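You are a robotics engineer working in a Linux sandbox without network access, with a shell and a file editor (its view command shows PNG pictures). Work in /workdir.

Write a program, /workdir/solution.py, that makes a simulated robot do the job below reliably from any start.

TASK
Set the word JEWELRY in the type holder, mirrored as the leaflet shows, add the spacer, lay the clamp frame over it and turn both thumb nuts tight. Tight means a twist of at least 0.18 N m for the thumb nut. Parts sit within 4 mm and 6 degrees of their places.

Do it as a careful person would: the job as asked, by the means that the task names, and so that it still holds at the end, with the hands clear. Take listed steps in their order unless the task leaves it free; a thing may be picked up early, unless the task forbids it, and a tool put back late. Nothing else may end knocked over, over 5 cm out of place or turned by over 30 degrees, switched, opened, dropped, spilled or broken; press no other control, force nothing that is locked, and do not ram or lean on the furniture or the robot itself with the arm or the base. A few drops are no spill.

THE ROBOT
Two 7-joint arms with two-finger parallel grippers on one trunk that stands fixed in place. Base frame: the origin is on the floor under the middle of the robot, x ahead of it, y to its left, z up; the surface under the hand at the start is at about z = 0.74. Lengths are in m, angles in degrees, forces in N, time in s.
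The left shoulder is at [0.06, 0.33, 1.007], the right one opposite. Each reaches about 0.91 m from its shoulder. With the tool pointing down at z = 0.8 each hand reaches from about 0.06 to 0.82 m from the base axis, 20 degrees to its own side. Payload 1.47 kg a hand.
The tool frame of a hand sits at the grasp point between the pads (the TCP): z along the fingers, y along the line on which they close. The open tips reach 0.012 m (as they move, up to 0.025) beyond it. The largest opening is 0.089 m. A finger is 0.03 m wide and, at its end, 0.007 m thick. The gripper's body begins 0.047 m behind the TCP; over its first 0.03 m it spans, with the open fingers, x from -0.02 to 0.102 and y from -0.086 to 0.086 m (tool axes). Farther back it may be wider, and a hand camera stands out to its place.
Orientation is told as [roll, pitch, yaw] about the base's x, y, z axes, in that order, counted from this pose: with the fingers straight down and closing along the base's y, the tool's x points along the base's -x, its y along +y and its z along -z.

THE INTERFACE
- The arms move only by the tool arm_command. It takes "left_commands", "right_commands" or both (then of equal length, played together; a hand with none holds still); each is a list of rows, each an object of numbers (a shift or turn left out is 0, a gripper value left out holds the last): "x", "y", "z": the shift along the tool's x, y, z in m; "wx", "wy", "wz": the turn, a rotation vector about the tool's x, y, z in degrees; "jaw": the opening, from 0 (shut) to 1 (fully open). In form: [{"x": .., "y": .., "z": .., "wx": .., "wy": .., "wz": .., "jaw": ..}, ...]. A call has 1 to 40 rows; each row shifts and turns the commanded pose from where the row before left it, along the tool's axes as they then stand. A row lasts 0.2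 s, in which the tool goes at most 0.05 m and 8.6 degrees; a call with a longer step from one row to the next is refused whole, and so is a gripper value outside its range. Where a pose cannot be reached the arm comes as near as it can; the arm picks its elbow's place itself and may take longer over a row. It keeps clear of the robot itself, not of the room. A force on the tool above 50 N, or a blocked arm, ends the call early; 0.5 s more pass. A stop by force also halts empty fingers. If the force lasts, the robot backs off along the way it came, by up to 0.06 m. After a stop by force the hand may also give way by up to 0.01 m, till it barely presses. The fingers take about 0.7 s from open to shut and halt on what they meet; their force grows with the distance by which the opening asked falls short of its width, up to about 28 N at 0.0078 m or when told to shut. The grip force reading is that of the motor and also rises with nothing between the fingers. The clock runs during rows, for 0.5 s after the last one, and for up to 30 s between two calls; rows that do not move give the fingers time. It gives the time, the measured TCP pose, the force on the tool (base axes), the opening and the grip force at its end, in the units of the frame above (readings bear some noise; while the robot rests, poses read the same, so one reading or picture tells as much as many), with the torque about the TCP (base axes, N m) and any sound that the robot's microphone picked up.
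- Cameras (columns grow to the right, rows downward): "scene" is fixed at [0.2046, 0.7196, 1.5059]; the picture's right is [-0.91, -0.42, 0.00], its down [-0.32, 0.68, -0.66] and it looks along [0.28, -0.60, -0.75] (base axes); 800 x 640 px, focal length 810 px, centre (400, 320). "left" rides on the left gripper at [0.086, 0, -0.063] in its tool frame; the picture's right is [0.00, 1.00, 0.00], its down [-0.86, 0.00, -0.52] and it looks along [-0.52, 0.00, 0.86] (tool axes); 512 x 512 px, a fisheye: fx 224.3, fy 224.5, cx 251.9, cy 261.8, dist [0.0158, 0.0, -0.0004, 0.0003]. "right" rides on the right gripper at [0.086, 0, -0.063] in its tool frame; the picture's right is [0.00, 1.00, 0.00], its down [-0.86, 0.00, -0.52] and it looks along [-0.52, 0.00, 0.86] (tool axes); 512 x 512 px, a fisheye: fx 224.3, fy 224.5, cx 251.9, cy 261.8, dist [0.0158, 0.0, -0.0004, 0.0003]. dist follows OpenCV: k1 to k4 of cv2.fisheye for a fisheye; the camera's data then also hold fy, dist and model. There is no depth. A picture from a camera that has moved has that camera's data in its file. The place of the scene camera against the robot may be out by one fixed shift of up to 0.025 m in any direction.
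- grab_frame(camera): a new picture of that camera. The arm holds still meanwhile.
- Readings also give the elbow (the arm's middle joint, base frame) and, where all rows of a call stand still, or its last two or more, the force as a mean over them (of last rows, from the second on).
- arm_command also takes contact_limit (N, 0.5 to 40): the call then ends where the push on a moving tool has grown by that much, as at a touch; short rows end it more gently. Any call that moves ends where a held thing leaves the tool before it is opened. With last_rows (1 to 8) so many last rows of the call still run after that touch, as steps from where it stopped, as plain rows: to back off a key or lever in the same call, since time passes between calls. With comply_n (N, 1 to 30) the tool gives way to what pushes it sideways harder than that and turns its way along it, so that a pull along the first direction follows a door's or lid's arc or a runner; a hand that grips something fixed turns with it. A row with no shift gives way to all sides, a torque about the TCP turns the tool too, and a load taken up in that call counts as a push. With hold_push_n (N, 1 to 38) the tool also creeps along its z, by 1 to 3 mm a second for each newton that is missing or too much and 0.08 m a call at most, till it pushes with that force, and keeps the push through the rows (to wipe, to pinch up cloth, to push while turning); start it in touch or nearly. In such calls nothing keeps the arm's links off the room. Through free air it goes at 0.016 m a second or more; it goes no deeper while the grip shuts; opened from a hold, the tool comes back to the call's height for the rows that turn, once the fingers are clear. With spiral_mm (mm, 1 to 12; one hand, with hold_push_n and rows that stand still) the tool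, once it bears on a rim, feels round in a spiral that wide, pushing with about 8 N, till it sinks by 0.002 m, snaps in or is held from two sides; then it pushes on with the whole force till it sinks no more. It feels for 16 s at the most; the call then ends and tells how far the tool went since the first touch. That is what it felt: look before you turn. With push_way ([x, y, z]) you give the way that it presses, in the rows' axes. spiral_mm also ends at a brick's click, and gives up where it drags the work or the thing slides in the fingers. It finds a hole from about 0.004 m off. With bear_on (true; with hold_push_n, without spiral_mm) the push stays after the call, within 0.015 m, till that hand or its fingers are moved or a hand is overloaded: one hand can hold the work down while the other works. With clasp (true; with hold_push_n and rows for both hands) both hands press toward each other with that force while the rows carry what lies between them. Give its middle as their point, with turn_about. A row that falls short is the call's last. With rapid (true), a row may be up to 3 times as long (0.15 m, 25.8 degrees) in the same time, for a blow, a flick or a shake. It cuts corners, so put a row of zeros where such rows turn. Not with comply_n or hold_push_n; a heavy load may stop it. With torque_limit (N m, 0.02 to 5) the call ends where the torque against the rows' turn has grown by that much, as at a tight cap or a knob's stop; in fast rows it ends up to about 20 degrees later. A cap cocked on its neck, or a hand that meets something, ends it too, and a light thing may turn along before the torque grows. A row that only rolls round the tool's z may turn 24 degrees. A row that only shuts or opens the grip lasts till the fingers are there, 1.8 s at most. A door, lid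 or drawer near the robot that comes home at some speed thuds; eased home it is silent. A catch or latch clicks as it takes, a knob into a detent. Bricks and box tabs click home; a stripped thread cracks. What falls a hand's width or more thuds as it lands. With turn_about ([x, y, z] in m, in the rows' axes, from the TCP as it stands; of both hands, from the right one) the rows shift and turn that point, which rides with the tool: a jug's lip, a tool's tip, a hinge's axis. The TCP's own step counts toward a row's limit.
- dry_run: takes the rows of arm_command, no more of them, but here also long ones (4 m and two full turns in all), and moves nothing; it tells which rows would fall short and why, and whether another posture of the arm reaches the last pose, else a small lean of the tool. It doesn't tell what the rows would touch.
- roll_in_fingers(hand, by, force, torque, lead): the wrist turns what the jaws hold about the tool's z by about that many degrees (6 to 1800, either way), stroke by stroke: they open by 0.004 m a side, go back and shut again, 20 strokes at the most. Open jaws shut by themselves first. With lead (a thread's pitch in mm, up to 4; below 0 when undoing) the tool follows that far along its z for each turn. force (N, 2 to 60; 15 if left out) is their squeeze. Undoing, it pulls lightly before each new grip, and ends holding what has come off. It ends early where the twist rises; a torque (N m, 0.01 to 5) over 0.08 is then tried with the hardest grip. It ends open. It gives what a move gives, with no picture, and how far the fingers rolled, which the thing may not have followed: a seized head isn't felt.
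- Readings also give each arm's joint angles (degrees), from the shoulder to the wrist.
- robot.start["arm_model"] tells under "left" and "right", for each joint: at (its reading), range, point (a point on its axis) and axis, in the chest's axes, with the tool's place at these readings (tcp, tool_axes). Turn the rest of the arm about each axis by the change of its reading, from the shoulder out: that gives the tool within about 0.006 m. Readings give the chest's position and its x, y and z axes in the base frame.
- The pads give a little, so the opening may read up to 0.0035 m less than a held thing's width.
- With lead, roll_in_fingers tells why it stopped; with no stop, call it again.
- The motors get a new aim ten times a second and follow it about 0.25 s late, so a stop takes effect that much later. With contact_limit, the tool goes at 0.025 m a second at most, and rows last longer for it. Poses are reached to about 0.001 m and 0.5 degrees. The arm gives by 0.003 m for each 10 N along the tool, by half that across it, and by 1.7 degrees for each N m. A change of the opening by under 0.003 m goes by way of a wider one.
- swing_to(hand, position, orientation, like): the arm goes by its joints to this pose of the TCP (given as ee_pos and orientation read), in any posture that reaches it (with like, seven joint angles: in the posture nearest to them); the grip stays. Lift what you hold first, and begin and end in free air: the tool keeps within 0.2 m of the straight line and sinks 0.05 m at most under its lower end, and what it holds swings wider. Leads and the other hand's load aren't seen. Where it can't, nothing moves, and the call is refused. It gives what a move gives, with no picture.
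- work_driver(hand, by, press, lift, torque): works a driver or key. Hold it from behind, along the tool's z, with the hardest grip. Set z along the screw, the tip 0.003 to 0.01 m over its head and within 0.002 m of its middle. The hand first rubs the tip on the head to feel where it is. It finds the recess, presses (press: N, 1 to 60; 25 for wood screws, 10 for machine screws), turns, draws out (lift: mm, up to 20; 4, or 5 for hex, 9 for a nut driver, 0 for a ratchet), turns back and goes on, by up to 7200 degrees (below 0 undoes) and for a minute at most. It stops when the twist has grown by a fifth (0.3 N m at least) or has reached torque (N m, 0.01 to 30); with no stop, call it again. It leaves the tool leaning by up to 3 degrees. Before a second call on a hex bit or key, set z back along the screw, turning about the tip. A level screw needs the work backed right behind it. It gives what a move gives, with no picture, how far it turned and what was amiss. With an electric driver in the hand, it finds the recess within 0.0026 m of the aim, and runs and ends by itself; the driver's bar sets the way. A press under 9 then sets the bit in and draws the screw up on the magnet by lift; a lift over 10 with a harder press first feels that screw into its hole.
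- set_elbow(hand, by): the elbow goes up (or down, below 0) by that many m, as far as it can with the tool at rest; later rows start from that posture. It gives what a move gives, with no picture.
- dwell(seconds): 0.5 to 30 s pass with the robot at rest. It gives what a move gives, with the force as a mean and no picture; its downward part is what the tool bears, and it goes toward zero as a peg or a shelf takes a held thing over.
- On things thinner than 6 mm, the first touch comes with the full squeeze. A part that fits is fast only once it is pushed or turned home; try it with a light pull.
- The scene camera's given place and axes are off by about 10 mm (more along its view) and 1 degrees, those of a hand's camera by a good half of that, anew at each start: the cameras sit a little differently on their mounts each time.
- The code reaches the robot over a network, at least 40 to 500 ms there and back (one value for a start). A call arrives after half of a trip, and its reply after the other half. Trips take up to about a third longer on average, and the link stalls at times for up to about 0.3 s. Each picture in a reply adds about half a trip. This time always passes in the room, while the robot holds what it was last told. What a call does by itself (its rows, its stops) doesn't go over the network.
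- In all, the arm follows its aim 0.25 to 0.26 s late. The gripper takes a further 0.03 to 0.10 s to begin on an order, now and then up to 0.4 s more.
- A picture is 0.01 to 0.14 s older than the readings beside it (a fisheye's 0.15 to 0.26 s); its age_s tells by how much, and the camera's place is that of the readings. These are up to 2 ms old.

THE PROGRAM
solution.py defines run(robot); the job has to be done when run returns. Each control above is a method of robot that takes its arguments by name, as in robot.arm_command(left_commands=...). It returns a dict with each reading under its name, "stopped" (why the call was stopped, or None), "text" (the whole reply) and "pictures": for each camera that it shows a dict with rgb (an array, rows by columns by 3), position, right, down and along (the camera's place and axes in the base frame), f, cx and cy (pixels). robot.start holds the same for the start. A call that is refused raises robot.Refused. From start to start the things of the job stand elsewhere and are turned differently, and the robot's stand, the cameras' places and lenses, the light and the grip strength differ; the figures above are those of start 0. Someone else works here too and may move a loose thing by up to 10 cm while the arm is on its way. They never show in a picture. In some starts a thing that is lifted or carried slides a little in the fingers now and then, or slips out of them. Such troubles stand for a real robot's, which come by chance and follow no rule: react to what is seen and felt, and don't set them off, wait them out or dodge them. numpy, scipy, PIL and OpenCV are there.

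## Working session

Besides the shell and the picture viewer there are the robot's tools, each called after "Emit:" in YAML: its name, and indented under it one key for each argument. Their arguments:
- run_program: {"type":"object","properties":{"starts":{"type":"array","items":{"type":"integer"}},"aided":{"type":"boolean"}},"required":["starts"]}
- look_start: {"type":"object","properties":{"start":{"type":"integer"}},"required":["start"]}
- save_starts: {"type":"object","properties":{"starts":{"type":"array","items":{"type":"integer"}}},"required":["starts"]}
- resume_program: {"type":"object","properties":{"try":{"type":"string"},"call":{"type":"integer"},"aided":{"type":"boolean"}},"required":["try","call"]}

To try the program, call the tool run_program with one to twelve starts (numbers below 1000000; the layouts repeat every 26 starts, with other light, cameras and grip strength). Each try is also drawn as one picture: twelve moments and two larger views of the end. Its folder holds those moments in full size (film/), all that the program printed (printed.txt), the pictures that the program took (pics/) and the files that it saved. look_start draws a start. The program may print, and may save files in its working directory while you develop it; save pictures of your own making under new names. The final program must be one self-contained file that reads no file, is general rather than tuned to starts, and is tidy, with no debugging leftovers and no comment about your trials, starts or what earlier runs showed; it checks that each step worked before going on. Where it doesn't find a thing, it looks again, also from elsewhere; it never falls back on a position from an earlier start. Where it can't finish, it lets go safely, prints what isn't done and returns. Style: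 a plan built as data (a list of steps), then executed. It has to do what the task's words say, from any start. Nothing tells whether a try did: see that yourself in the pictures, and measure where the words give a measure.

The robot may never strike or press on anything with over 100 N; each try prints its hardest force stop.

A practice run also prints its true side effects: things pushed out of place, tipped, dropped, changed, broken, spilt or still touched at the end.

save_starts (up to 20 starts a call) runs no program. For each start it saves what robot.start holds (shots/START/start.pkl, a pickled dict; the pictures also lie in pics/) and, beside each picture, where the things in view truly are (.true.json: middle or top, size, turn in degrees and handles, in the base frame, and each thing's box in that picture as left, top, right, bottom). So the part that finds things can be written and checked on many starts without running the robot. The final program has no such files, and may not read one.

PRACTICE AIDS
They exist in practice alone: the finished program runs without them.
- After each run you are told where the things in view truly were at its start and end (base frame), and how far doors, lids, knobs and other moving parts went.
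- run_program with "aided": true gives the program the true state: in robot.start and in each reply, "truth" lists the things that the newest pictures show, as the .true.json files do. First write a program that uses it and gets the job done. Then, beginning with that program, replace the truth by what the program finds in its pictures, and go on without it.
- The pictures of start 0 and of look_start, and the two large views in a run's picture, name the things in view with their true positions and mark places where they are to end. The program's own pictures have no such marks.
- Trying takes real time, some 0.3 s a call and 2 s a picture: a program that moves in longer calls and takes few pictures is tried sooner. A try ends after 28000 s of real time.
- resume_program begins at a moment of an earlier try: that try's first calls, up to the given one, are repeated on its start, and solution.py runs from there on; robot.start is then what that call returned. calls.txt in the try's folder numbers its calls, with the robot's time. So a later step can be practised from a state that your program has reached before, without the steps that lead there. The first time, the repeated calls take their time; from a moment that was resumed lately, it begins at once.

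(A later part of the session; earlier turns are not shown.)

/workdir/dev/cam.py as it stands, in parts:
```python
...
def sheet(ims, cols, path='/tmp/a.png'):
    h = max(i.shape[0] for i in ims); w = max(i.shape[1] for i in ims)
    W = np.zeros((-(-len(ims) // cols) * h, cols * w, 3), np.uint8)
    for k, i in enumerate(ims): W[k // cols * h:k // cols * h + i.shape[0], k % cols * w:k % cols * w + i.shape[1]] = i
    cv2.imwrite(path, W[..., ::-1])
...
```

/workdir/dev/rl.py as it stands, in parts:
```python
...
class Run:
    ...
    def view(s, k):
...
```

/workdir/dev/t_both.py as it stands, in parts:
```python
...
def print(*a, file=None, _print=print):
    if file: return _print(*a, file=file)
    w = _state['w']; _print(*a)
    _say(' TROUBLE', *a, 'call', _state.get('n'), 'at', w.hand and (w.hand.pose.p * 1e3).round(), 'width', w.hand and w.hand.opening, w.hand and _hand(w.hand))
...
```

```bash
cd /workdir/dev; cat src/40_hand.py src/45_moves.py
```

```text
# ---------------------------------------------------------------- the hands

ARM_LENGTH = 0.640
TRAVEL_Z, SWING_Z = 0.835, 0.94


def lean_and_yaw(R):
    axis = np.cross(Z, -R[:, 2])
    lean = unit(axis) * np.arctan2(np.linalg.norm(axis), -R[2, 2])
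    return lean, heading((Rotation.from_rotvec(-lean).as_matrix() @ R @ DOWN)[:, 0])


def tool_axes(yaw, lean=(0, 0, 0)):
    return Rotation.from_rotvec(lean).as_matrix() @ turn(Z, yaw) @ DOWN


def as_rows(poses):
    """The rows of arm_command that lead from the first pose through the others."""
    steps = [a.inv() @ b for a, b in zip(poses, poses[1:])]
    return [dict(zip(('x', 'y', 'z', 'wx', 'wy', 'wz'), np.r_[step.p, np.degrees(rotvec(step.R))].tolist()))
            for step in steps]


class Trouble(Exception):
    """An attempt at a step did not work out."""


class DeadEnd(Trouble):
    """Another attempt would not help."""


class Hand:
    """One arm with its gripper and camera. `aim` is the pose that the rows have led to."""

    def __init__(self, robot, name):
        self.robot, self.name = robot, name
        self.side = 1 if name == 'left' else -1
        self.shoulder = np.array([0.06, 0.33 * self.side, 1.007])
        self.home = Pose([0.42, 0.46 * self.side, 0.98], tool_axes(90 * self.side))
        self.reply = robot.start
        self.aim = self.pose
        self.mount = NOMINAL_MOUNT
        self.rested, self.held_width = True, None

    def read(self, key):
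        return np.array(self.reply[f'{self.name}_{key}'], float)

    @property
    def pose(self):
        R = Rotation.from_euler('xyz', self.read('orientation'), degrees=True).as_matrix()
        return Pose(self.read('ee_pos'), R @ DOWN)

    @property
    def opening(self):
        return float(self.read('width'))

    @property
    def elbow_swing(self):
        return abs(self.read('joint angles')[2])

    @property
    def is_contorted(self):
        """Whether the elbow has swung far aside or the wrist has turned over."""
        return self.elbow_swing > 35 or abs(self.read('joint angles')[4]) > 80

    def bearing(self, p):
        return heading(p - self.shoulder)

    def winding(self, pose):
        """About the angle of the last joint: zero with the camera on the side away from the shoulder."""
        return self.side * (lean_and_yaw(pose.R)[1] - self.bearing(pose.p)) % 360 - 180

    def wound(self, p, winding, lean=(0, 0, 0)):
        return Pose(p, tool_axes(self.bearing(p) + self.side * (winding + 180), lean))

    def stretch(self, pose):
        wrist = pose.p - 0.2468 * pose.R[:, 2] - self.shoulder
        along = wrist @ pose.R[:, 2]
        return np.hypot(along, np.linalg.norm(wrist - along * pose.R[:, 2]) - 0.076)

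    def strain(self, pose):
        """How awkward a pose is for the arm; infinite where it is out of the question."""
        outward = unit((pose.p - self.shoulder) * [1, 1, 0])
        out, aside = pose.R[:, 2] @ outward, abs(pose.R[:, 2] @ np.cross(Z, outward))
        stretch, winding = self.stretch(pose), self.winding(pose)
        if not (0.13 < stretch < ARM_LENGTH and -168 < winding < 155 and out > -0.45 and aside < 0.65
                and pitch_suits(pose.R)):
            return np.inf
        return (40 * max(stretch - 0.6, 0) + max(winding - 80, -winding - 140, 0) / 50
                + abs(out) + 2 * aside + 2 * max(-out, 0))

    def within_reach(self, pose):
        """The pose, with the tool leaning outward as far as the arm's length calls for."""
        axis = np.cross(unit((pose.p - self.shoulder) * [1, 1, 0]), Z)
        for lean in range(0, 40, 2):
            leaning = Pose(pose.p, turn(axis, lean) @ pose.R)
            if self.stretch(leaning) < ARM_LENGTH - 0.01:
                break
        return leaning

    def path(self, start, goal, step=0.045):
        """Poses along the straight way to the goal, turning the way round that the last joint allows."""
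        (lean0, yaw0), (lean1, yaw1) = lean_and_yaw(start.R), lean_and_yaw(goal.R)
        swivel = wrap(yaw1 - yaw0)
        if abs(swivel) > 5 or np.linalg.norm(goal.p - start.p) > 0.05:
            swivel = self.side * (self.winding(goal) - self.winding(start)) + self.bearing(goal.p) - self.bearing(start.p)
        angle = abs(swivel) + np.degrees(np.linalg.norm(lean1 - lean0))
        count = int(max(np.linalg.norm(goal.p - start.p) / step, angle / 8.0)) + 1
        return [Pose(start.p + s * (goal.p - start.p), tool_axes(yaw0 + s * swivel, lean0 + s * (lean1 - lean0)))
                for s in np.arange(1, count + 1) / count]

    def can_play(self, poses):
        few = poses[::-(len(poses) // 40 + 1)][::-1]
        reply = self.robot.dry_run(**{f'{self.name}_commands': as_rows([self.aim] + few)})
        return f'{self.name} hand would fall short' not in reply

    def play(self, poses, opening=None, open_at=0, rest=0, **options):
        """Runs through the poses; returns why the motion was stopped, or None."""
        poses = poses + poses[-1:] * rest
        rows = as_rows([self.aim] + poses)
        if opening is not None:
            rows[open_at]['jaw'] = float(np.clip(opening / FULL_OPENING, 0, 1))
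        for first in range(0, len(rows), 40):
            self.reply = self.robot.arm_command(**{f'{self.name}_commands': rows[first:first + 40]}, **options)
            stopped = self.reply['stopped']
            self.aim = self.pose if stopped else poses[first:first + 40][-1]
            self.rested = rest >= 2 and not stopped
            if self.held_width and (self.opening < self.held_width - 6 * MM or 'left the tool' in (stopped or '')):
                self.held_width = None
                raise Trouble('the part has slipped out of the fingers')
            if stopped:
                return stopped
        return None

    def follow(self, poses, **options):
        """Runs through poses in free air, and ends at rest."""
        stopped = self.play(poses, rest=2, **options)
        if stopped:
            raise Trouble(stopped)
        self.aim = self.aim.moved(*0.7 * self.aim.to(self.pose).reshape(2, 3))

    def go(self, goal, step=0.01):
        self.follow(self.path(self.aim, goal, step))

    def settle(self, goal, tolerance=0.7 * MM):
        """Goes to a goal near by, and again till it is there within the tolerance."""
        for _ in range(3):
            self.go(goal)
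            error = goal.to(self.pose)
            if max(np.linalg.norm(error[:2]), 0.1 * np.linalg.norm(error[3:])) < tolerance:
                return

    def feel(self, shift, force, step=1 * MM):
        """Moves slowly by the shift till something is touched; tells whether it was."""
        return bool(self.play(self.path(self.aim, self.aim.moved(shift), step), contact_limit=force))

    def press(self, force):
        self.play([self.aim] * 4, hold_push_n=force)
        self.aim = self.pose

    def open(self, opening):
        self.held_width = None
        self.play([self.aim], opening=opening)

    def shut_on(self, width):
        """Shuts the fingers; tells whether they hold something of about this width."""
        self.open(0)
        if abs(self.opening - width) < 3 * MM:
            self.held_width = self.opening
        return bool(self.held_width)

    def swing_home(self):
        """Goes home by the joints, which also brings the elbow back up."""
        angles = Rotation.from_matrix(self.home.R @ DOWN).as_euler('xyz', degrees=True)
        self.reply = self.robot.swing_to(
            hand=self.name, position=self.home.p.tolist(), orientation=angles.tolist(),
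            like=[-self.side * self.bearing(self.home.p), 15, 0, 100, 0, 70, self.winding(self.home)])
        self.aim, self.rested = self.pose, False

    def roll(self, torque, lead):
        """Screws down what the fingers hold, for a minute or so, and ends open; returns the twist met, in N m."""
        self.reply = self.robot.roll_in_fingers(hand=self.name, by=1800, torque=torque, lead=lead)
        self.aim, self.rested, self.held_width = self.pose, False, None
        stopped = self.reply['stopped'] or ''
        if 'nothing' in stopped:
            raise Trouble('the part has got away from the fingers')
        slipping = re.search(r'about ([\d.]+) N m', stopped)
        return torque if 'torque asked' in stopped else float(slipping[1]) if slipping else 0.0

    def look(self):
        if not self.rested:
            self.reply, self.rested = self.robot.dwell(seconds=0.5), True
        return View(self.robot.grab_frame(camera=self.name)['pictures'][self.name], self)


# ---------------------------------------------------------------- choosing a hand and a grip

Move = namedtuple('Move', 'hand grip start goal')


def cheapest_move(options, room, tried):
    """The cheapest of the options (cost, move) that both the arm and the room allow, or None.

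    A move costs more where the fingers come down close to something, and where it repeats one of the tried moves.
    """
    def repeats(move):
        return sum(3 * (move.start @ move.grip.pose).is_like(old.start @ old.grip.pose)
                   + (move.goal @ move.grip.pose).is_like(old.goal @ old.grip.pose) for old in tried if old.hand is move.hand)

    chosen, least, leeways = None, np.inf, {}
    for cost, move in sorted(((cost + repeats(move), move) for cost, move in options), key=itemgetter(0)):
        if cost >= least:
            break
        hand, grip = move.hand, move.grip
        start, end = move.start @ grip.pose, move.goal @ grip.pose
        if grip not in leeways:
            leeways[grip] = grip.leeway(start, room)
        cost += 1.5 * max(2 - leeways[grip] / MM, 0)
        if (leeways[grip] > 0 and cost < least and hand.strain(start) + hand.strain(end) < np.inf
                and grip.leeway(end, room) > 0):
            chosen, least = move, cost
    return chosen


def direct_moves(hands, thing, goal):
    """Options that take a part to a pose at once; `hands` gives each hand's extra cost."""
    spins = [0] if thing.shape.face is not None else thing.shape.spins
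    for hand, grips, end in product(hands, final_grips(thing.shape), [goal.spun(spin) for spin in spins]):
        cost = hands[hand] + hand.strain(thing.pose @ grips[0].pose) + hand.strain(end @ grips[0].pose)
        yield from ((cost + grip.cost, Move(hand, grip, thing.pose, end)) for grip in grips if cost < np.inf)


def put_downs(hand, shape, grip, spots):
    """Ways (cost, pose) to put a held part down, the cheapest first.

    The frame goes onto its rest. A small part goes onto a free spot: upright, else lying with its top to the robot.
    """
    ways = []
    if shape is FRAME:
        ways = [(0, rest.spun(spin)) for rest in spots for spin in shape.spins]
    else:
        for (rank, spot), pitch, winding in product(enumerate(spots), range(-30, 61, 15), range(-150, 151, 50)):
            R = hand.wound(np.r_[spot, 0], winding).R @ turn(Y, pitch) @ grip.pose.R.T
            askew = abs((Pose(R=R).tilt + 45) % 90 - 45)
            if askew < 16:
                cost = rank / 2 + askew / 5 + 8 * toppling(R) + 2 * R[:2, 2] @ unit(spot - hand.shoulder[:2])
                ways.append((cost, shape.resting(R, spot, TABLE_Z)))
    ways = [(cost + hand.strain(pose @ grip.pose), pose) for cost, pose in ways]
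    return sorted((way for way in ways if way[0] < np.inf), key=lambda way: way[0])


def staging_moves(hands, thing, spots):
    """Options that put a part down where, and as, it is easier to take."""
    for grips, hand in product(loose_grips(thing), hands):
        cost = hands[hand] + hand.strain(thing.pose @ grips[0].pose)
        if cost < np.inf:
            ways = put_downs(hand, thing.shape, grips[0], spots)
            for grip, (extra, pose) in product(grips, {round(way[1].tilt / 15): way for way in ways[::-1]}.values()):
                yield cost + extra + grip.cost, Move(hand, grip, thing.pose, pose)
```

```bash
cd /workdir/dev; cat src/50_work.py src/60_plan.py
```

```text
# ---------------------------------------------------------------- the work

SURVEY = [(0.40, 0.36), (0.56, 0.36), (0.72, 0.34), (0.72, 0.11), (0.56, 0.11), (0.40, 0.11)]
SURVEY_SHIFTS = np.array([[0, 0, 0], [0.04, -0.09, -0.02]])
ROUND_THE_HOLDER = [(0.02, 0.02, 10), (0, 0.04, 90), (-0.07, 0.03, 180), (-0.02, -0.02, 270)]
CLOSE_LOOK = [(-0.02, -0.045, TRAVEL_Z), (-0.02, 0.045, TRAVEL_Z)]
WIDE_LOOK = [(-0.04, -0.07, 0.88), (0.07, -0.07, 0.88), (0.07, 0.07, 0.88), (-0.04, 0.07, 0.88)]
CAMERA_NEAR_SIDE = -160
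ROW_GAP = 3 * MM
PROBES = [radius * MM * turn(Z, 360 * k / count)[:, 0] for radius, count in ((0, 2), (1.1, 6), (2, 10)) for k in range(count)]
NUT_TORQUE, NUT_TIGHT, THREAD_PITCH = 0.26, 0.21, 1.0


class Worker:
    """Carries out the plan's steps. One hand works at a time; `load` is the part in it, at `hold` in the tool frame."""

    def __init__(self, robot):
        self.hands = [Hand(robot, name) for name in ('left', 'right')]
        self.hand = self.bench = self.load = self.hold = self.grip = None
        self.holder_checked, self.tried = True, []

    # ------------------------------------------------------------ getting about

    def use(self, hand):
        """Makes a hand the working one, in an easy posture, after the other has gone home."""
        if self.hand and (self.hand is not hand or hand.is_contorted):
            self.go_home()
        self.hand = hand

    def go_home(self):
        hand = self.hand
        if hand.is_contorted:
            hand.go(hand.aim.raised(max(SWING_Z - hand.aim.p[2], 0)), 0.04)
        else:
            self.travel(hand.home, FULL_OPENING)
        if hand.is_contorted or hand.elbow_swing > 15:
            hand.swing_home()

    def each_hand(self):
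        for hand in sorted(self.hands, key=lambda hand: hand is not self.hand):
            self.use(hand)
            yield hand

    def hand_costs(self):
        return {hand: 0.5 * (hand is not self.hand) for hand in self.hands}

    def room(self, without=None):
        return Solids([TABLE] + (self.bench.solids(without) if self.bench else []))

    def is_clear(self, poses):
        room, load = self.room(), [(self.hold, self.load.shape.boxes)] if self.load else []
        return all(room.gap_to(pose @ at, boxes) > 5 * MM for pose in poses for at, boxes in [(Pose(), WHOLE_HAND)] + load)

    def travel(self, goal, opening=None):
        """Goes up, across and down to a goal, higher or nearer to the robot where something is in the way."""
        hand, step = self.hand, 0.025 if self.load else 0.045
        for rise, back in ((0, 0), (0.02, 0), (0.04, 0), (0.04, 0.06), (0.1, 0.12)):
            up, over = (pose.raised(max(TRAVEL_Z + rise - pose.p[2], 0)) for pose in (hand.aim, goal))
            corners = [up, up.moved(-back * X), over.moved(-back * X), over] if back else [up, over]
            across = [pose for a, b in zip(corners, corners[1:]) for pose in hand.path(a, b, step)]
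            ascent, descent = hand.path(hand.aim, up, step), hand.path(over, goal, step / 2)
            if self.is_clear(across) and hand.can_play(ascent + across + descent):
                return hand.follow(ascent + across + descent, opening=opening, open_at=len(ascent))
        raise Trouble(f'the {hand.name} hand finds no way')

    def view_from(self, pose):
        """A picture from a pose, or from as near to it as the arm's length and the leaflet allow."""
        pose = self.hand.within_reach(pose)
        for _ in range(10):
            if self.is_clear([pose]) and self.hand.strain(pose) < np.inf:
                break
            pose = pose.moved(0.015 * unit((self.hand.home.p - pose.p) * [1, 0.3, 0.3]))
        self.travel(pose, FULL_OPENING)
        return self.hand.look()

    # ------------------------------------------------------------ finding things

    def survey(self, shift):
        return [self.view_from(hand.wound(shift + [x, y * hand.side, 0.90], CAMERA_NEAR_SIDE))
                for hand in self.each_hand() for x, y in SURVEY]

    def get_bearings(self):
        """Looks over the bench, and calibrates both cameras on the holder."""
        for hand in self.hands:
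            hand.swing_home()
        for shift in SURVEY_SHIFTS:
            views = self.survey(shift)
            for rough in find_plate(views, HOLDER, TABLE_Z + DECK)[:2]:
                close = [self.view_from(Pose(rough.p + [x, y * hand.side, 0.092], tool_axes(yaw * hand.side)))
                         for hand in self.each_hand() for x, y, yaw in ROUND_THE_HOLDER]
                near = [view for view in views if np.linalg.norm((view.camera.p - rough.p)[:2]) < 0.25]
                holder, share = calibrate(close + near, rough)
                if share > 0.5:
                    self.bench = Bench(views + close, holder)
                    return
                for hand in self.hands:
                    hand.mount = NOMINAL_MOUNT
        raise DeadEnd('the holder is not to be found')

    def look_at(self, place, stations):
        """Views of a place from stations given as (outward, sideways, height), by the hand that is best placed."""
        self.use(min(self.hands, key=lambda hand: np.linalg.norm(place - hand.shoulder) - 0.05 * (hand is self.hand)))
        outward = unit((place - self.hand.shoulder) * [1, 1, 0])
        spots = [place * [1, 1, 0] + out * outward + aside * np.cross(Z, outward) + z * Z for out, aside, z in stations]
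        return [self.view_from(self.hand.wound(spot, CAMERA_NEAR_SIDE)) for spot in spots]

    def look_round(self, place):
        self.bench.refresh(self.look_at(place, WIDE_LOOK), place, 0.14)

    def look_all_over(self, shift):
        self.bench.refresh(self.survey(shift), self.bench.holder.p, BENCH_RADIUS)

    def inspect(self, thing):
        """Tells anew, from near by, what lies at a part's place and round it. Looks wider if it is gone."""
        bench, place = self.bench, thing.middle
        try:
            views = self.look_at(place, CLOSE_LOOK)
        finally:
            bench.loose.remove(thing)
        if thing.shape is FRAME:
            seen = bench.add(recognise_frame(views, [thing.pose]), LIKELY)
        else:
            seen = bench.recognise(views, place, brass=thing.shape is not SPACER, expected=thing)
        bench.refresh(views, place, 0.05, trusted=seen)
        if seen.merit < LIKELY:
            self.look_round(place)
        return seen if seen in bench.loose else NOTHING

    def find(self, shape):
        """A loose part of the shape, or a toppled letter that may be it, as it has just been seen from near by."""
        def may_be(thing):
            letters = all(other and other.face is not None for other in (shape, thing.shape))
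            return thing.shape is shape or (
                letters and toppling(thing.pose.R) and abs(thing.shape.width - shape.width) < 1.6 * MM)

        def promise(thing):
            return (thing.merit + may_be(thing) + (thing.shape is shape) - toppling(thing.pose.R) / 4
                    + self.bench.on_holder(thing.middle) / 2)

        for shift in (None, *SURVEY_SHIFTS):
            if shift is not None:
                self.look_all_over(shift)
            inspected = []
            while len(inspected) < 8:
                left = [thing for thing in self.bench.loose
                        if thing not in inspected and (may_be(thing) or thing.merit < SURE)]
                if not left:
                    break
                inspected.append(self.inspect(max(left, key=promise)))
                if may_be(inspected[-1]):
                    return inspected[-1]
        raise DeadEnd(f'no {shape.name} is to be found')

    def check_holder(self, towards):
        """Looks along the holder, from over a point of it. Seated parts that are not in their places become loose."""
        bench, hand = self.bench, self.hand
        stations = [Pose(bench.holder([0.6 * towards, 0, TRAVEL_Z - TABLE_Z]) - 0.055 * R[:, 0], R)
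                    for R in (tool_axes(bench.holder.yaw + spin) for spin in (0, 180))]
        view = self.view_from(min(stations, key=lambda pose: hand.strain(hand.within_reach(pose))
                                  + abs(hand.winding(pose) - hand.winding(hand.aim)) / 100))
        if not bench.track_holder([view], [bench.holder]):
            views = self.look_at(bench.holder.p, WIDE_LOOK)
            guesses = [pose.spun(spin) for pose in find_plate(views, HOLDER, TABLE_Z + DECK) for spin in (-1.5, 0, 1.5)]
            if not bench.track_holder(views, [bench.holder] + guesses):
                raise Trouble('the holder is not to be seen')
            view = self.look_at(bench.holder.p, CLOSE_LOOK[:1])[0]
        self.holder_checked = True
        amiss = [step for step, thing in bench.seated.items() if bench.shows_seated(view, thing) is False]
        if amiss and all(step.shape is not NUT for step in bench.seated):
            self.sort_out(amiss, view)

    def sort_out(self, amiss, view):
        """Takes a second look at seated parts that seem amiss, as something may merely lie on top of them.

        Else the frame has to come off again, or, without it, the row from the first such part on.
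        """
        bench = self.bench
        views = [view] + self.look_at(bench.seated[amiss[0]].middle, CLOSE_LOOK)
        amiss = [step for step in amiss if not any(bench.shows_seated(other, bench.seated[step]) for other in views)]
        for step, brass in product(amiss, (True, False)):
            if brass or bench.lacks(SPACER):
                bench.recognise(views, bench.seated[step].middle, brass, LIKELY)
        if amiss and not any(bench.on_holder(thing.middle) for thing in bench.loose):
            steps = list(bench.seated)
            first = -1 if steps[-1].shape is FRAME else steps.index(amiss[0])
            bench.loose += [bench.seated.pop(step) for step in steps[first:]]

    # ------------------------------------------------------------ taking up and putting down

    @property
    def load_pose(self):
        return self.hand.pose @ self.hold

    def tool_for(self, pose):
        return pose @ self.hold.inv()

    def choose(self, thing, options):
        return cheapest_move(options, self.room(thing), self.tried)

    def pick(self, thing, move):
        self.tried.append(move)
        self.use(move.hand)
        hand, grip = move.hand, move.grip
        self.travel(grip.clear_of(thing.pose @ grip.pose), grip.opening)
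        pose, share = fit(self.bench.screen([hand.look()], thing.middle, thing), thing.shape, thing.pose, RESTING)
        if share < FAINT * thing.shape.contrast or np.linalg.norm(pose(thing.shape.middle) - thing.middle) > 4 * MM:
            raise Trouble(f'the {thing.shape.name} is no longer where it was')
        thing.pose = pose
        tool = thing.pose @ grip.pose
        hand.settle(grip.clear_of(tool))
        if hand.feel(tool.p - hand.aim.p, 4, step=3 * MM) or not hand.shut_on(grip.width):
            hand.open(grip.opening)
            hand.go(grip.clear_of(tool))
            raise Trouble(f'the fingers did not get hold of the {thing.shape.name}')
        self.bench.loose.remove(thing)
        self.load, self.grip = thing, grip
        self.hold = grip.pose.inv().moved((tool.p - hand.pose.p) @ tool.R * [1, 0, 1])
        if hand.feel(0.02 * Z, 10, step=4 * MM):
            self.release()
            raise Trouble(f'the {thing.shape.name} is stuck')

    def check_hold(self):
        """Looks how far the part has slid down between the pads."""
        views, pose = [self.hand.look()], self.load_pose
        seen = best(judge(views, self.load.shape, pose.raised(-slide), IN_FINGERS) for slide in np.arange(0, 14, 1.5) * MM)
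        self.hold = self.hand.pose.inv() @ seen.pose

    def carry_over(self, goal):
        tool = self.tool_for(goal)
        self.travel(tool.raised(max(TRAVEL_Z - tool.p[2], 0.035)))

    def lower(self, goal):
        """Lets the part down till it bears; returns how far it then is above the goal."""
        if not self.hand.feel(Z * ((goal @ self.grip.pose).p[2] - 5 * MM - self.hand.pose.p[2]), 3):
            raise Trouble(f'nothing bears the {self.load.shape.name} where it is to go')
        return self.load_pose.p[2] - goal.p[2]

    def release(self):
        """Lets go and draws back. The part counts as loose till it has been seated."""
        thing, hand = self.load, self.hand
        thing.pose, self.load = self.load_pose, None
        self.bench.loose.append(thing)
        hand.open(max(self.grip.opening, hand.opening + 4 * MM))
        hand.go(self.grip.clear_of(hand.aim))
        return thing

    def spots_for(self, thing):
        if thing.shape is FRAME:
            return self.bench.frame_rests
        return self.bench.free_spots(thing, [hand.shoulder for hand in self.hands])

    def put_down(self, goal):
        self.carry_over(goal)
        self.hand.go(self.tool_for(goal.raised(0.02)))
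        self.hand.feel(-0.04 * Z, 3, step=1.5 * MM)
        self.release()

    def restage(self, things):
        """Moves the first of some parts that the fingers can get at to a free spot."""
        for thing in things:
            move = self.choose(thing, staging_moves(self.hand_costs(), thing, self.spots_for(thing)))
            if move:
                self.pick(thing, move)
                return self.put_down(move.goal)
        raise Trouble(f'no hand can take the {things[0].shape.name}')

    def with_neighbours(self, thing):
        """A part, and then the job's other small loose parts that may be in the fingers' way, the nearest first."""
        needed = {step.shape for step in PLAN} - {FRAME}
        reach = {other: Solids([thing.solid]).clearance(other.middle) for other in self.bench.loose
                 if other is not thing and other.shape in needed}
        return [thing] + [other for other in sorted(reach, key=reach.get) if reach[other] < 0.045]

    def recover(self):
        """Empties the hand after a mishap: a part still held is put down, and one that fell is looked for."""
        hand, thing = self.hand, self.load
        if thing and hand.held_width:
            grip, room = copy(self.grip), self.room()
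            grip.pose = self.hold.inv()
            ways = put_downs(hand, thing.shape, grip, self.spots_for(thing))
            goal = next((pose for _, pose in ways if grip.leeway(self.tool_for(pose), room) > 0), None)
            if goal is None:
                raise DeadEnd(f'there is no place for the {thing.shape.name}')
            self.put_down(goal)
        elif thing:
            self.load, self.holder_checked = None, False
            hand.open(self.grip.opening)
            behind, count = (thing.middle - hand.pose.p) * [1, 1, 0], len(self.bench.loose)
            self.look_round(hand.pose.p + unit(behind) * min(np.linalg.norm(behind), 0.05))
            if len(self.bench.loose) <= count:
                self.look_all_over(SURVEY_SHIFTS[0])
        if not self.holder_checked:
            self.check_holder(0)

    def withdraw(self):
        """Sets down straight below whatever is still held, and takes the hand clear."""
        if self.load and self.hand.held_width:
            self.hand.feel(-0.15 * Z, 3, step=2 * MM)
            self.release()
        self.load = None
        self.use(None)

    # ------------------------------------------------------------ seating the parts

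    def hover(self, goal, height):
        self.hand.settle(self.tool_for(goal.raised(height)), 0.5 * MM)

    def sink(self, goal, slack):
        """Lets the part down into its place, with a light push if it is held up; tells whether it went in."""
        if self.lower(goal) > slack:
            self.hand.press(6)
        return self.load_pose.p[2] - goal.p[2] <= slack

    def push_home(self):
        """Slides the held block along the row till it bears on its neighbour or on the pocket's end."""
        self.hand.feel(self.bench.holder.R[:, 0] * (ROW_GAP + 3.5 * MM), 3.5, step=0.6 * MM)

    def set_letter(self, goal):
        beside = goal.moved(-ROW_GAP * self.bench.holder.R[:, 0])
        self.hover(beside, 0.011)
        if not self.sink(beside, 3.5 * MM):
            return False
        self.hand.go(self.hand.aim.raised(0.5 * MM))
        self.push_home()
        return True

    def set_spacer(self, goal):
        self.hover(goal.moved(-ROW_GAP * self.bench.holder.R[:, 0]), 0.011)
        self.push_home()
        return self.sink(goal, 3.5 * MM)

    def lay_frame(self, goal):
        self.hover(goal, 0.021)
        return self.sink(goal, 5 * MM)

    def screw_on(self, goal):
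        """Sets the nut on its stud and, if it holds against a light pull, rolls it down tight."""
        hand = self.hand
        self.hover(goal, 0.011)
        self.lower(goal)
        if not hand.feel(3 * MM * Z, 2.5, step=0.6 * MM):
            return False
        twists = []
        while max(twists, default=0) < NUT_TORQUE and sum(twist >= NUT_TIGHT for twist in twists) < 3:
            if len(twists) == 8:
                raise DeadEnd('the thumb nut does not come tight')
            twists.append(hand.roll(NUT_TORQUE, THREAD_PITCH))
            if self.load_pose.p[2] < goal.p[2] - 1 * MM:
                hand.go(hand.aim.raised(goal.p[2] - self.load_pose.p[2]))
        return True

    def seat(self, step, goal):
        """Takes the held part to its place. Where it does not go in at once, it is tried a little to each side."""
        self.carry_over(goal)
        self.check_hold()
        self.holder_checked = False
        if not any(step.action(self, goal.moved(offset)) for offset in PROBES[:step.probes]):
            raise Trouble(f'the {step.shape.name} does not go in')
        self.bench.loose.remove(self.release())
        self.bench.seated[step] = Thing(step.shape, self.bench.holder @ Pose(step.place), 1.0)
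        self.tried = []
        self.check_holder(step.place[0])

    def perform(self, step):
        """Does a step, or else one thing that has to come before it."""
        if self.bench is None:
            self.get_bearings()
        bench = self.bench
        strays = [thing for thing in bench.loose if bench.on_holder(thing.middle) and thing.shape is not step.shape]
        if strays:
            seen = self.inspect(max(strays, key=lambda thing: 3 * thing.middle[2] - thing.middle @ bench.holder.R[:, 0]))
            self.holder_checked = False
            if seen.shape not in (None, step.shape) and bench.on_holder(seen.middle):
                self.restage(self.with_neighbours(seen))
            return
        thing, goal = self.find(step.shape), bench.holder @ Pose(step.place)
        move = thing.shape is step.shape and self.choose(thing, direct_moves(self.hand_costs(), thing, goal.raised(step.drop)))
        if not move:
            return self.restage(self.with_neighbours(thing))
        self.pick(thing, move)
        self.seat(step, move.goal.raised(-step.drop))


# ---------------------------------------------------------------- the plan

Step = namedtuple('Step', 'text shape place action probes drop', defaults=[8, 0.0])
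WORD = 'JEWELRY'


def row_steps():
    """The type reads from right to left: the first letter goes to the pocket's right end, the spacer to its left."""
    end = POCKET_END
    for number, shape in enumerate([LETTERS[letter] for letter in WORD] + [SPACER], 1):
        yield Step(f'set the {shape.name} at place {number}', shape, (end - shape.width / 2, 0, POCKET_FLOOR),
                   Worker.set_spacer if shape is SPACER else Worker.set_letter)
        end -= shape.width


PLAN = [
    *row_steps(),
    Step('lay the clamp frame over the type', FRAME, (0, 0, 21.6 * MM), Worker.lay_frame, 18, 4 * MM),
    Step('tighten the right thumb nut', NUT, (STUD, 0, 30 * MM), Worker.screw_on, 18),
    Step('tighten the left thumb nut', NUT, (-STUD, 0, 30 * MM), Worker.screw_on, 18),
]
SPARE_ATTEMPTS = 50


def run(robot):
    worker = Worker(robot)

    def left_to_do():
        return [step for step in PLAN if not worker.bench or step not in worker.bench.seated]

    for _ in range(len(PLAN) + SPARE_ATTEMPTS):
        try:
            worker.recover()
            if not left_to_do():
                break
            worker.perform(left_to_do()[0])
        except DeadEnd as trouble:
            print(f'Giving up: {trouble}.')
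            break
        except (Trouble, robot.Refused) as trouble:
            print(f'Trying again: {trouble}.')
    try:
        worker.withdraw()
    except (Trouble, robot.Refused) as trouble:
        print(f'The hand could not withdraw: {trouble}.')
    for step in left_to_do():
        print(f'Not done: {step.text}.')
```

```bash
cd /workdir/dev; cat t_log.py; echo ------; cat t_drop.py; echo ------; cat rl.py; echo -----; cat o4.py; echo ----; cat ed.py; echo ----; cat t_exp.py; cat lg.sh; cat last.py; cat o1.py
```

```text
# ---- development logging
import pickle, time, traceback, sys
_out = None; _views = []; _state = {}
np.set_printoptions(precision=1, suppress=True, linewidth=200)
def _say(*a):
    print('%6.1f' % _state.get('t', 0), *a, file=_out)
def _P(p): return (p.p, p.R)
def _d(t): return '%s m%.2f at %s y%.0f t%.0f' % (t.shape.name, t.merit, (t.middle * 1e3).round(1), t.pose.yaw, t.pose.tilt) if t and t.shape else 'none'
def _wrap(cls, name, before=None, after=None):
    f = getattr(cls, name)
    def g(*a, **k):
        if before: before(*a, **k)
        _state.setdefault('stack', []).append(name)
        try: r = f(*a, **k)
        finally: _state['stack'].pop()
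        if after: after(r, *a, **k)
        return r
    setattr(cls, name, g)
class _Robot:
    def __init__(s, r): s.r, s.start, s.Refused, s.n = r, r.start, r.Refused, 0
    def __getattr__(s, name):
        def f(**k):
            r = getattr(s.r, name)(**k)
            if name == 'dry_run':
                if 'fall short' in r: _say('   DRY', r[:300].replace('\n', ' '))
                return r
            s.n += 1; _state['t'] = r.get('time', _state.get('t', 0)); _state['n'] = s.n
            if name == 'grab_frame': _state['pic'] = {a: b for a, b in r['pictures'][k['camera']].items() if a != 'rgb'}; _state['truth'] = r.get('truth')
            if name == 'roll_in_fingers' or 'spiral_mm' in k: _say('   ', name, r['stopped'], [l for l in r['text'].split('\n') if not l.startswith(('left', 'right', 'chest', 'time'))])
            return r
        return f
def _look(v, h):
    w = _state['w']
    _views.append(dict(hand=h.name, pic=_state['pic'], truth=_state['truth'], tag=list(_state['stack']), step=_state.get('step'), t=_state['t'], last={k: v for k, v in h.reply.items() if k not in ('pictures', 'truth', 'text')},
        mount=_P(h.mount), holder=w.bench and _P(w.bench.holder), load=w.load and (w.load.shape.name, _P(w.hold)),
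        loose=w.bench and [(t.shape.name, _P(t.pose), t.merit) for t in w.bench.loose], seated=w.bench and [(t.shape.name, _P(t.pose)) for t in w.bench.seated.values()]))
def _truth(t):
    T = [r for r in _state.get('truth') or [] if r['name'].replace(' type', '').lower() == t.shape.name.lower()]
    if not T: return ''
    r = min(T, key=lambda r: np.linalg.norm(t.middle - r['centre']))
    c = t.pose(t.shape.middle)
    return '| true off %s dy%.0f t%d' % (((r['centre'] - c) * 1e3).round(1), wrap(r['yaw'] - t.pose.yaw), r['tilt'])
def _hand(h): return 'F%s J%s' % (h.read('contact_force'), h.read('joint angles').round().astype(int))
def _perform(w, s): _state['step'] = s.text; _say('STEP', s.text, 'call', _state.get('n'))
def _held(w): return Thing(w.load.shape, w.load_pose, 0)
def _in_holder(w): 
    p = w.bench.holder.inv() @ w.load_pose
    return '%s r%s' % ((p.p * 1e3).round(1), np.degrees(rotvec(turn(Z, -180 * round(p.yaw / 180)) @ p.R)))
_wrap(Hand, 'look', after=_look)
_wrap(Worker, '__init__', after=lambda r, w, *a: _state.update(w=w))
_wrap(Worker, 'perform', _perform)
_wrap(Worker, 'survey', lambda w, o: _say(' survey', o))
_wrap(Worker, 'get_bearings', after=lambda r, w: _say(' holder', (w.bench.holder.p * 1e3).round(1), round(w.bench.holder.yaw, 2), '; '.join('%s %.2f t%d' % (t.shape.name, t.merit, t.pose.tilt) for t in w.bench.loose)))
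_wrap(Worker, 'look_at', lambda w, p, s: s is WIDE_LOOK and _say(' WIDE LOOK'))
_wrap(Worker, 'inspect', after=lambda r, w, t: _say(' inspect', t.shape.name, '->', _d(r), _truth(r) if r.shape else '', 'view', len(_views) - 1))
_wrap(Worker, 'restage', lambda w, t: _say(' RESTAGE', _d(t[0]), len(t)))
_wrap(Worker, 'pick', lambda w, t, m: _say(' pick', m.hand.name, 'w%.1f gap%.1f' % (m.grip.width * 1e3, m.grip.gap * 1e3), 'grip', (m.grip.pose.p * 1e3).round(1), 'wind %d -> %d' % (m.hand.winding(t.pose @ m.grip.pose), m.hand.winding(m.goal @ m.grip.pose)), 'pitch %d -> %d' % tuple(np.degrees(np.arcsin((p @ m.grip.pose).R[2, 0])) for p in (t.pose, m.goal))),
      lambda r, w, t, m: _say('  picked', _d(t), 'width %.1f' % (m.hand.opening * 1e3), 'hold err', ((w.hold.p - m.grip.pose.inv().p) * 1e3).round(1), _hand(m.hand)))
_wrap(Worker, 'check_hold', lambda w: _state.update(hold=w.hold), lambda r, w: _say('  hold', ('kept %s' if abs(_state['hold'].to(w.hold)[2]) < 0.0015 else 'CHANGED %s') % (_state['hold'].to(w.hold)[:3] * 1e3), _truth(_held(w)), 'view', len(_views) - 1))
_wrap(Hand, 'settle', after=lambda r, h, g, *a: _say('  settled', g.to(h.pose) * ([1e3] * 3 + [57.3] * 3)))
_wrap(Hand, 'feel', after=lambda r, h, *a, **k: _state['w'].load and 'pick' not in _state['stack'] and _say('  felt', r, _in_holder(_state['w']), _hand(h)))
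_wrap(Hand, 'press', after=lambda r, h, *a, **k: _say('  pressed', _in_holder(_state['w']), _hand(h)))
_wrap(Hand, 'roll', after=lambda r, h, *a, **k: _say('  rolled', r, _in_holder(_state['w']), 'w%.1f' % (h.opening * 1e3), _hand(h)))
_wrap(Hand, 'swing_home', lambda h: _say(' swing', h.name, _hand(h)))
_wrap(Worker, 'put_down'); _wrap(Worker, 'carry_over')
def _checked(r, w, *a):
    T = [t for t in _state.get('truth') or [] if t['name'] == 'type holder']
    last = list(w.bench.seated.values())[-1:]
    _say(' checked', len(w.bench.seated), 'holder', (w.bench.holder.p[:2] * 1e3).round(1), round(w.bench.holder.yaw, 1), [(t['centre'][:2], t['yaw']) for t in T], _truth(last[0]) if last else '', 'view', len(_views) - 1)
_wrap(Worker, 'check_holder', after=_checked)
_wrap(Worker, 'sort_out', lambda w, a, v: _say(' AMISS', [s.shape.name for s in a]), lambda r, w, a, v: _say(' sorted: seated', len(w.bench.seated), 'strays', [_d(t) for t in w.bench.loose if w.bench.on_holder(t.middle)]))
_wrap(Bench, 'add', after=lambda r, b, t, l: r.shape and _state['w'].bench and 'inspect' != _state['stack'][-1] and 'refresh' in _state['stack'] and _say('   noted', _d(r), _truth(r)))
_wrap(Bench, 'refresh', lambda b, *a, **k: _state.update(before=list(b.loose)), lambda r, b, *a, **k: [_say('   dropped from list', _d(t), _truth(t)) for t in _state['before'] if t not in b.loose])
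def print(*a, file=None, _print=print):
    if file: return _print(*a, file=file)
    w = _state['w']; _print(*a)
    _say(' TROUBLE', *a, 'call', _state.get('n'), 'at', w.hand and (w.hand.pose.p * 1e3).round(), 'width', w.hand and w.hand.opening, w.hand and _hand(w.hand))
_run = run
def run(robot):
    global _out
    _out = open('log.txt', 'w', buffering=1); t0 = time.process_time()
    try: _run(_Robot(robot))
    except Exception: _say(traceback.format_exc()); print('CRASH', traceback.format_exc()[-300:])
    finally:
        _say('END cpu %.0f views %d' % (time.process_time() - t0, len(_views))); pickle.dump(_views, open('views.pkl', 'wb'))
------

SPARE_ATTEMPTS = 70
_seat = Worker.seat; _done = {}
def _dropping(w, step, goal):
    if 'rng' not in _state: _state['rng'] = np.random.default_rng(int(abs(w.bench.holder.p[0]) * 1e8) % 9973)
    rng = _state['rng']
    if step not in _done and rng.random() < (0.35 if step.shape.face is not None else 0.75):
        _done[step] = 1
        if rng.random() < (0.8 if step.shape.face is not None else 0.55):
            off = w.bench.holder.R @ [rng.normal(0, 0.025), rng.normal(0, 0.014), 0]
            w.carry_over(goal.moved(off, Z * rng.normal(0, 0.3)))
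        else:
            h = w.hand; up = h.aim.raised(TRAVEL_Z - h.aim.p[2]); end = w.tool_for(goal); way = h.path(up, end.raised(TRAVEL_Z - end.p[2]), 0.01)
            w.travel(way[int(rng.uniform(0.1, 0.8) * len(way))])
        _say(' FORCED DROP', step.shape.name, _in_holder(w))
        h = w.hand; width = h.held_width; h.open(width + 0.008); h.held_width = width; h.play([h.aim], opening=0)
    _seat(w, step, goal)
Worker.seat = _dropping
_perf = Worker.perform
def _limited(w, step):
    key = (step, len(w.bench.seated) if w.bench else 0); _done[key] = _done.get(key, 0) + 1
    if _done[key] > 14: raise DeadEnd('stress limit')
    _perf(w, step)
Worker.perform = _limited
------
import pickle, types, glob, sys, time
from main import *
from cam import sheet, crop
np.set_printoptions(precision=2, suppress=True, linewidth=200)
SHAPES = {s.name: s for s in [*LETTERS.values(), SPACER, NUT, FRAME]}
class Run:
    def __init__(s, name):
        s.dir = f'/workdir/runs/{name}'; s.log = pickle.load(open(s.dir + '/views.pkl', 'rb'))
        s.pics = [p for p in sorted(glob.glob(s.dir + '/pics/*.png'), key=lambda p: int(p.split('/')[-1].split('_')[0])) if not p.split('/')[-1].startswith('000')]
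        assert len(s.pics) == len(s.log), (len(s.pics), len(s.log))
    def view(s, k):
        l = s.log[k]; h = Hand(types.SimpleNamespace(start=l['last']), l['hand'])
        h.mount = Pose(*[m for m in s.log if m['hand'] == l['hand']][-1]['mount'])
        v = View(dict(l['pic'], rgb=cv2.imread(s.pics[k])[..., ::-1]), h); v.l = l; v.k = k; v.truth = l['truth']
        v.holder = l['holder'] and Pose(*l['holder'])
        v.seated = [Thing(SHAPES[n], Pose(*p), 1) for n, p in l['seated'] or []]
        v.loose = [Thing(SHAPES[n], Pose(*p), m) for n, p, m in l['loose'] or []]
        v.load = l['load'] and Thing(SHAPES[l['load'][0]], h.pose @ Pose(*l['load'][1]), 1)
        return v
    def tagged(s, tag): return [s.view(k) for k, l in enumerate(s.log) if tag in l['tag']]
def show(v, edges, at, r, z):
    uv = v.project(np.array(at, float)); im = crop(v.image.astype(np.uint8), uv, r, z)
    if edges is not None and len(edges):
        for q in (v.project(edges[:, :3]) - uv + r) * z: cv2.circle(im, (int(round(q[0])), int(round(q[1]))), 0 if z < 2 else 1, (255, 0, 0), -1)
    cv2.putText(im, str(v.k), (3, 14), 0, 0.5, (255, 255, 0))
    return im
-----
"""Replays move choice at each pick of logged runs."""
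from rl import *
def worker(r,k):
    v=r.view(k); n=[i for i,l in enumerate(r.log) if l['holder']][0]
    if not hasattr(r,'b'):
        nt=Bench.note; Bench.note=lambda *a:None; r.b=Bench([r.view(i) for i in range(n)],r.view(n).holder); Bench.note=nt
        r.b.frame_rests=[t.pose for t in r.view(n).loose if t.shape is FRAME]
        r.b.boards+=[(Pose([*p.p[:2],TABLE_Z],turn(Z,p.yaw)),FRAME_REST) for p in r.b.frame_rests]
    w=Worker(types.SimpleNamespace(start=v.l['last'])); b=w.bench=r.b; b.holder=v.holder; b.loose=v.loose; b.seated=dict(zip(PLAN,v.seated))
    w.hand=[h for h in w.hands if h.name==v.l['hand']][0]
    return w,v
def say(m): return m and '%s w%.1f g%.1f at%s pitch %d->%d tilt %d'%(m.hand.name,m.grip.width*1e3,m.grip.gap*1e3,(m.grip.pose.p*1e3).round(),*[np.degrees(np.arcsin((p@m.grip.pose).R[2,0])) for p in (m.start,m.goal)],m.goal.tilt)
if __name__=='__main__':
  for name in sys.argv[1:]:
    r=Run(name); n=0
    for k,l in enumerate(r.log):
        if 'pick' in l['tag'] and n<16:
            w,v=worker(r,k); t=min(v.loose,key=lambda t:np.linalg.norm((t.middle-v.tool.p)[:2])); step=[s for s in PLAN if s.text==l['step']][0]; t0=time.time(); n+=1
            if 'restage' in l['tag']:
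                m=w.choose(t,staging_moves(w.hand_costs(),t,w.spots_for(t))); t1=time.time(); w.tried=[m]
                print(name,k,'RESTAGE',t.shape.name,'t%d'%t.pose.tilt,say(m),'%.1fs'%(t1-t0),'| then',say(m and w.choose(t,staging_moves(w.hand_costs(),t,w.spots_for(t)))),'%.1fs'%(time.time()-t1))
                if name=='014_start11': break
            else:
                m=w.choose(t,direct_moves(w.hand_costs(),t,(w.bench.holder@Pose(step.place)).raised(step.drop)))
                if not m or m.hand.name!=l['hand'] or np.linalg.norm((m.grip.clear_of(t.pose@m.grip.pose)).p-v.tool.p)>0.003: print(name,k,t.shape.name,'differs',say(m))
----
def sub(path, old, new, count=1):
    s=open(path).read(); assert s.count(old)>=1, (path, old); open(path,'w').write(s.replace(old,new,count))
def between(path, a, b, new):
    s=open(path).read(); i=s.index(a); j=s.index(b,i) if b else len(s); open(path,'w').write(s[:i]+new+s[j:])
G,P,GR,V,T,H,M,W,PL=['/workdir/dev/src/'+n+'.py' for n in '10_geometry 20_parts 25_gripper 30_vision 35_things 40_hand 45_moves 50_work 60_plan'.split()]
LOG='/workdir/dev/t_log.py'
----

def run(robot):
    h = Hand(robot, 'right')
    def say(t): print(t, (h.pose.p * 1e3).round(1), h.read('contact_force'), h.read('wrist_torque'), h.opening, h.reply.get('stopped'))
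    say('start'); h.look()
#!/bin/bash
# brief log of a batch
for d in /workdir/runs/$1_*; do echo "== $d: $(grep END $d/log.txt) | restages $(grep -c RESTAGE $d/log.txt) | tries $(awk '/ hold /{if(n)printf "%d",n; n=0; h=1} /settled/{if(h)n++} /checked|TROUBLE/{h=0} END{print n}' $d/log.txt)"; grep -E "FORCED|CHANGED|AMISS|TROUBLE|sorted|survey|Error|pressed|noted|dropped from|none" $d/log.txt | grep -v "survey \[0. 0. 0.\]$" | sed 's/ F\[.*//' | cut -c1-${2:-170} | head -${3:-14}; done
import sys, glob, cv2, numpy as np
ims=[]
for d in sorted(glob.glob(f'/workdir/runs/{sys.argv[1]}_start*')):
    ps=sorted(glob.glob(d+'/pics/*.png'), key=lambda p:int(p.split('/')[-1].split('_')[0]))
    im=cv2.imread(ps[-1])[40:330,60:450]
    im=cv2.resize(im,None,fx=1.5,fy=1.5,interpolation=cv2.INTER_CUBIC)
    cv2.putText(im,d.split('_')[-1],(5,20),0,0.7,(0,255,255),2); ims.append(im)
while len(ims)%2: ims.append(ims[0]*0)
cv2.imwrite('/tmp/a.png',np.vstack([np.hstack(ims[i:i+2]) for i in range(0,len(ims),2)]))
"""Bench from the survey views of logged runs against truth."""
from rl import *
import main
calls=[0]; _a=main.askew
def a(*x): calls[0]+=1; return _a(*x)
main.askew=a
for name in sys.argv[1:]:
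    r=Run(name); n=[k for k,l in enumerate(r.log) if l['holder']][0]
    views=[r.view(k) for k in range(n)]; t0=time.time(); calls[0]=0
    b=Bench(views,r.view(n).holder)
    truth={}
    for v in views:
        for t in v.truth: truth[(t['name'],tuple(np.round(t['centre'],2)))]=t
    out=[]
    for t in truth.values():
        nm=t['name'].replace(' type','').lower()
        if nm in [s.lower() for s in SHAPES]:
            m=min(b.loose,key=lambda x:np.linalg.norm(x.middle-t['centre'])); d=np.linalg.norm(m.middle-t['centre'])*1e3
            if d>2.5 or m.shape.name.lower()!=nm or m.merit<SURE-.06 or t['tilt']>3: out.append('%s t%d->%s m%.2f d%.1f t%d'%(nm,t['tilt'],m.shape.name,m.merit,d,m.pose.tilt))
    print(name,'n',len(b.loose),'%.0fs'%(time.time()-t0),'askew',calls[0],out,flush=True)
```

```bash
cd /workdir/dev; export OMP_NUM_THREADS=1; python3 -c "import scipy; print(scipy.__version__)"; cat > f1.py <<'E'
from rl import *
ims=[]
for name,ks in (('019_start22',(105,107)),('019_start23',(115,117)),('019_start24',(176,178))):
    r=Run(name)
    for k in ks:
        v=r.view(k); red,yel,light=np.moveaxis(v.tint,-1,0)
        d=np.clip((-light-0.3)/0.25,0,1)*(np.abs(red)<0.2)*(np.abs(yel)<0.25)
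        ims+= [v.image.astype(np.uint8)[:400,40:470].copy(), np.dstack([d*255]*3).astype(np.uint8)[:400,40:470].copy()]
sheet(ims,4)
E
python3 f1.py
```

```text
1.16.1
```

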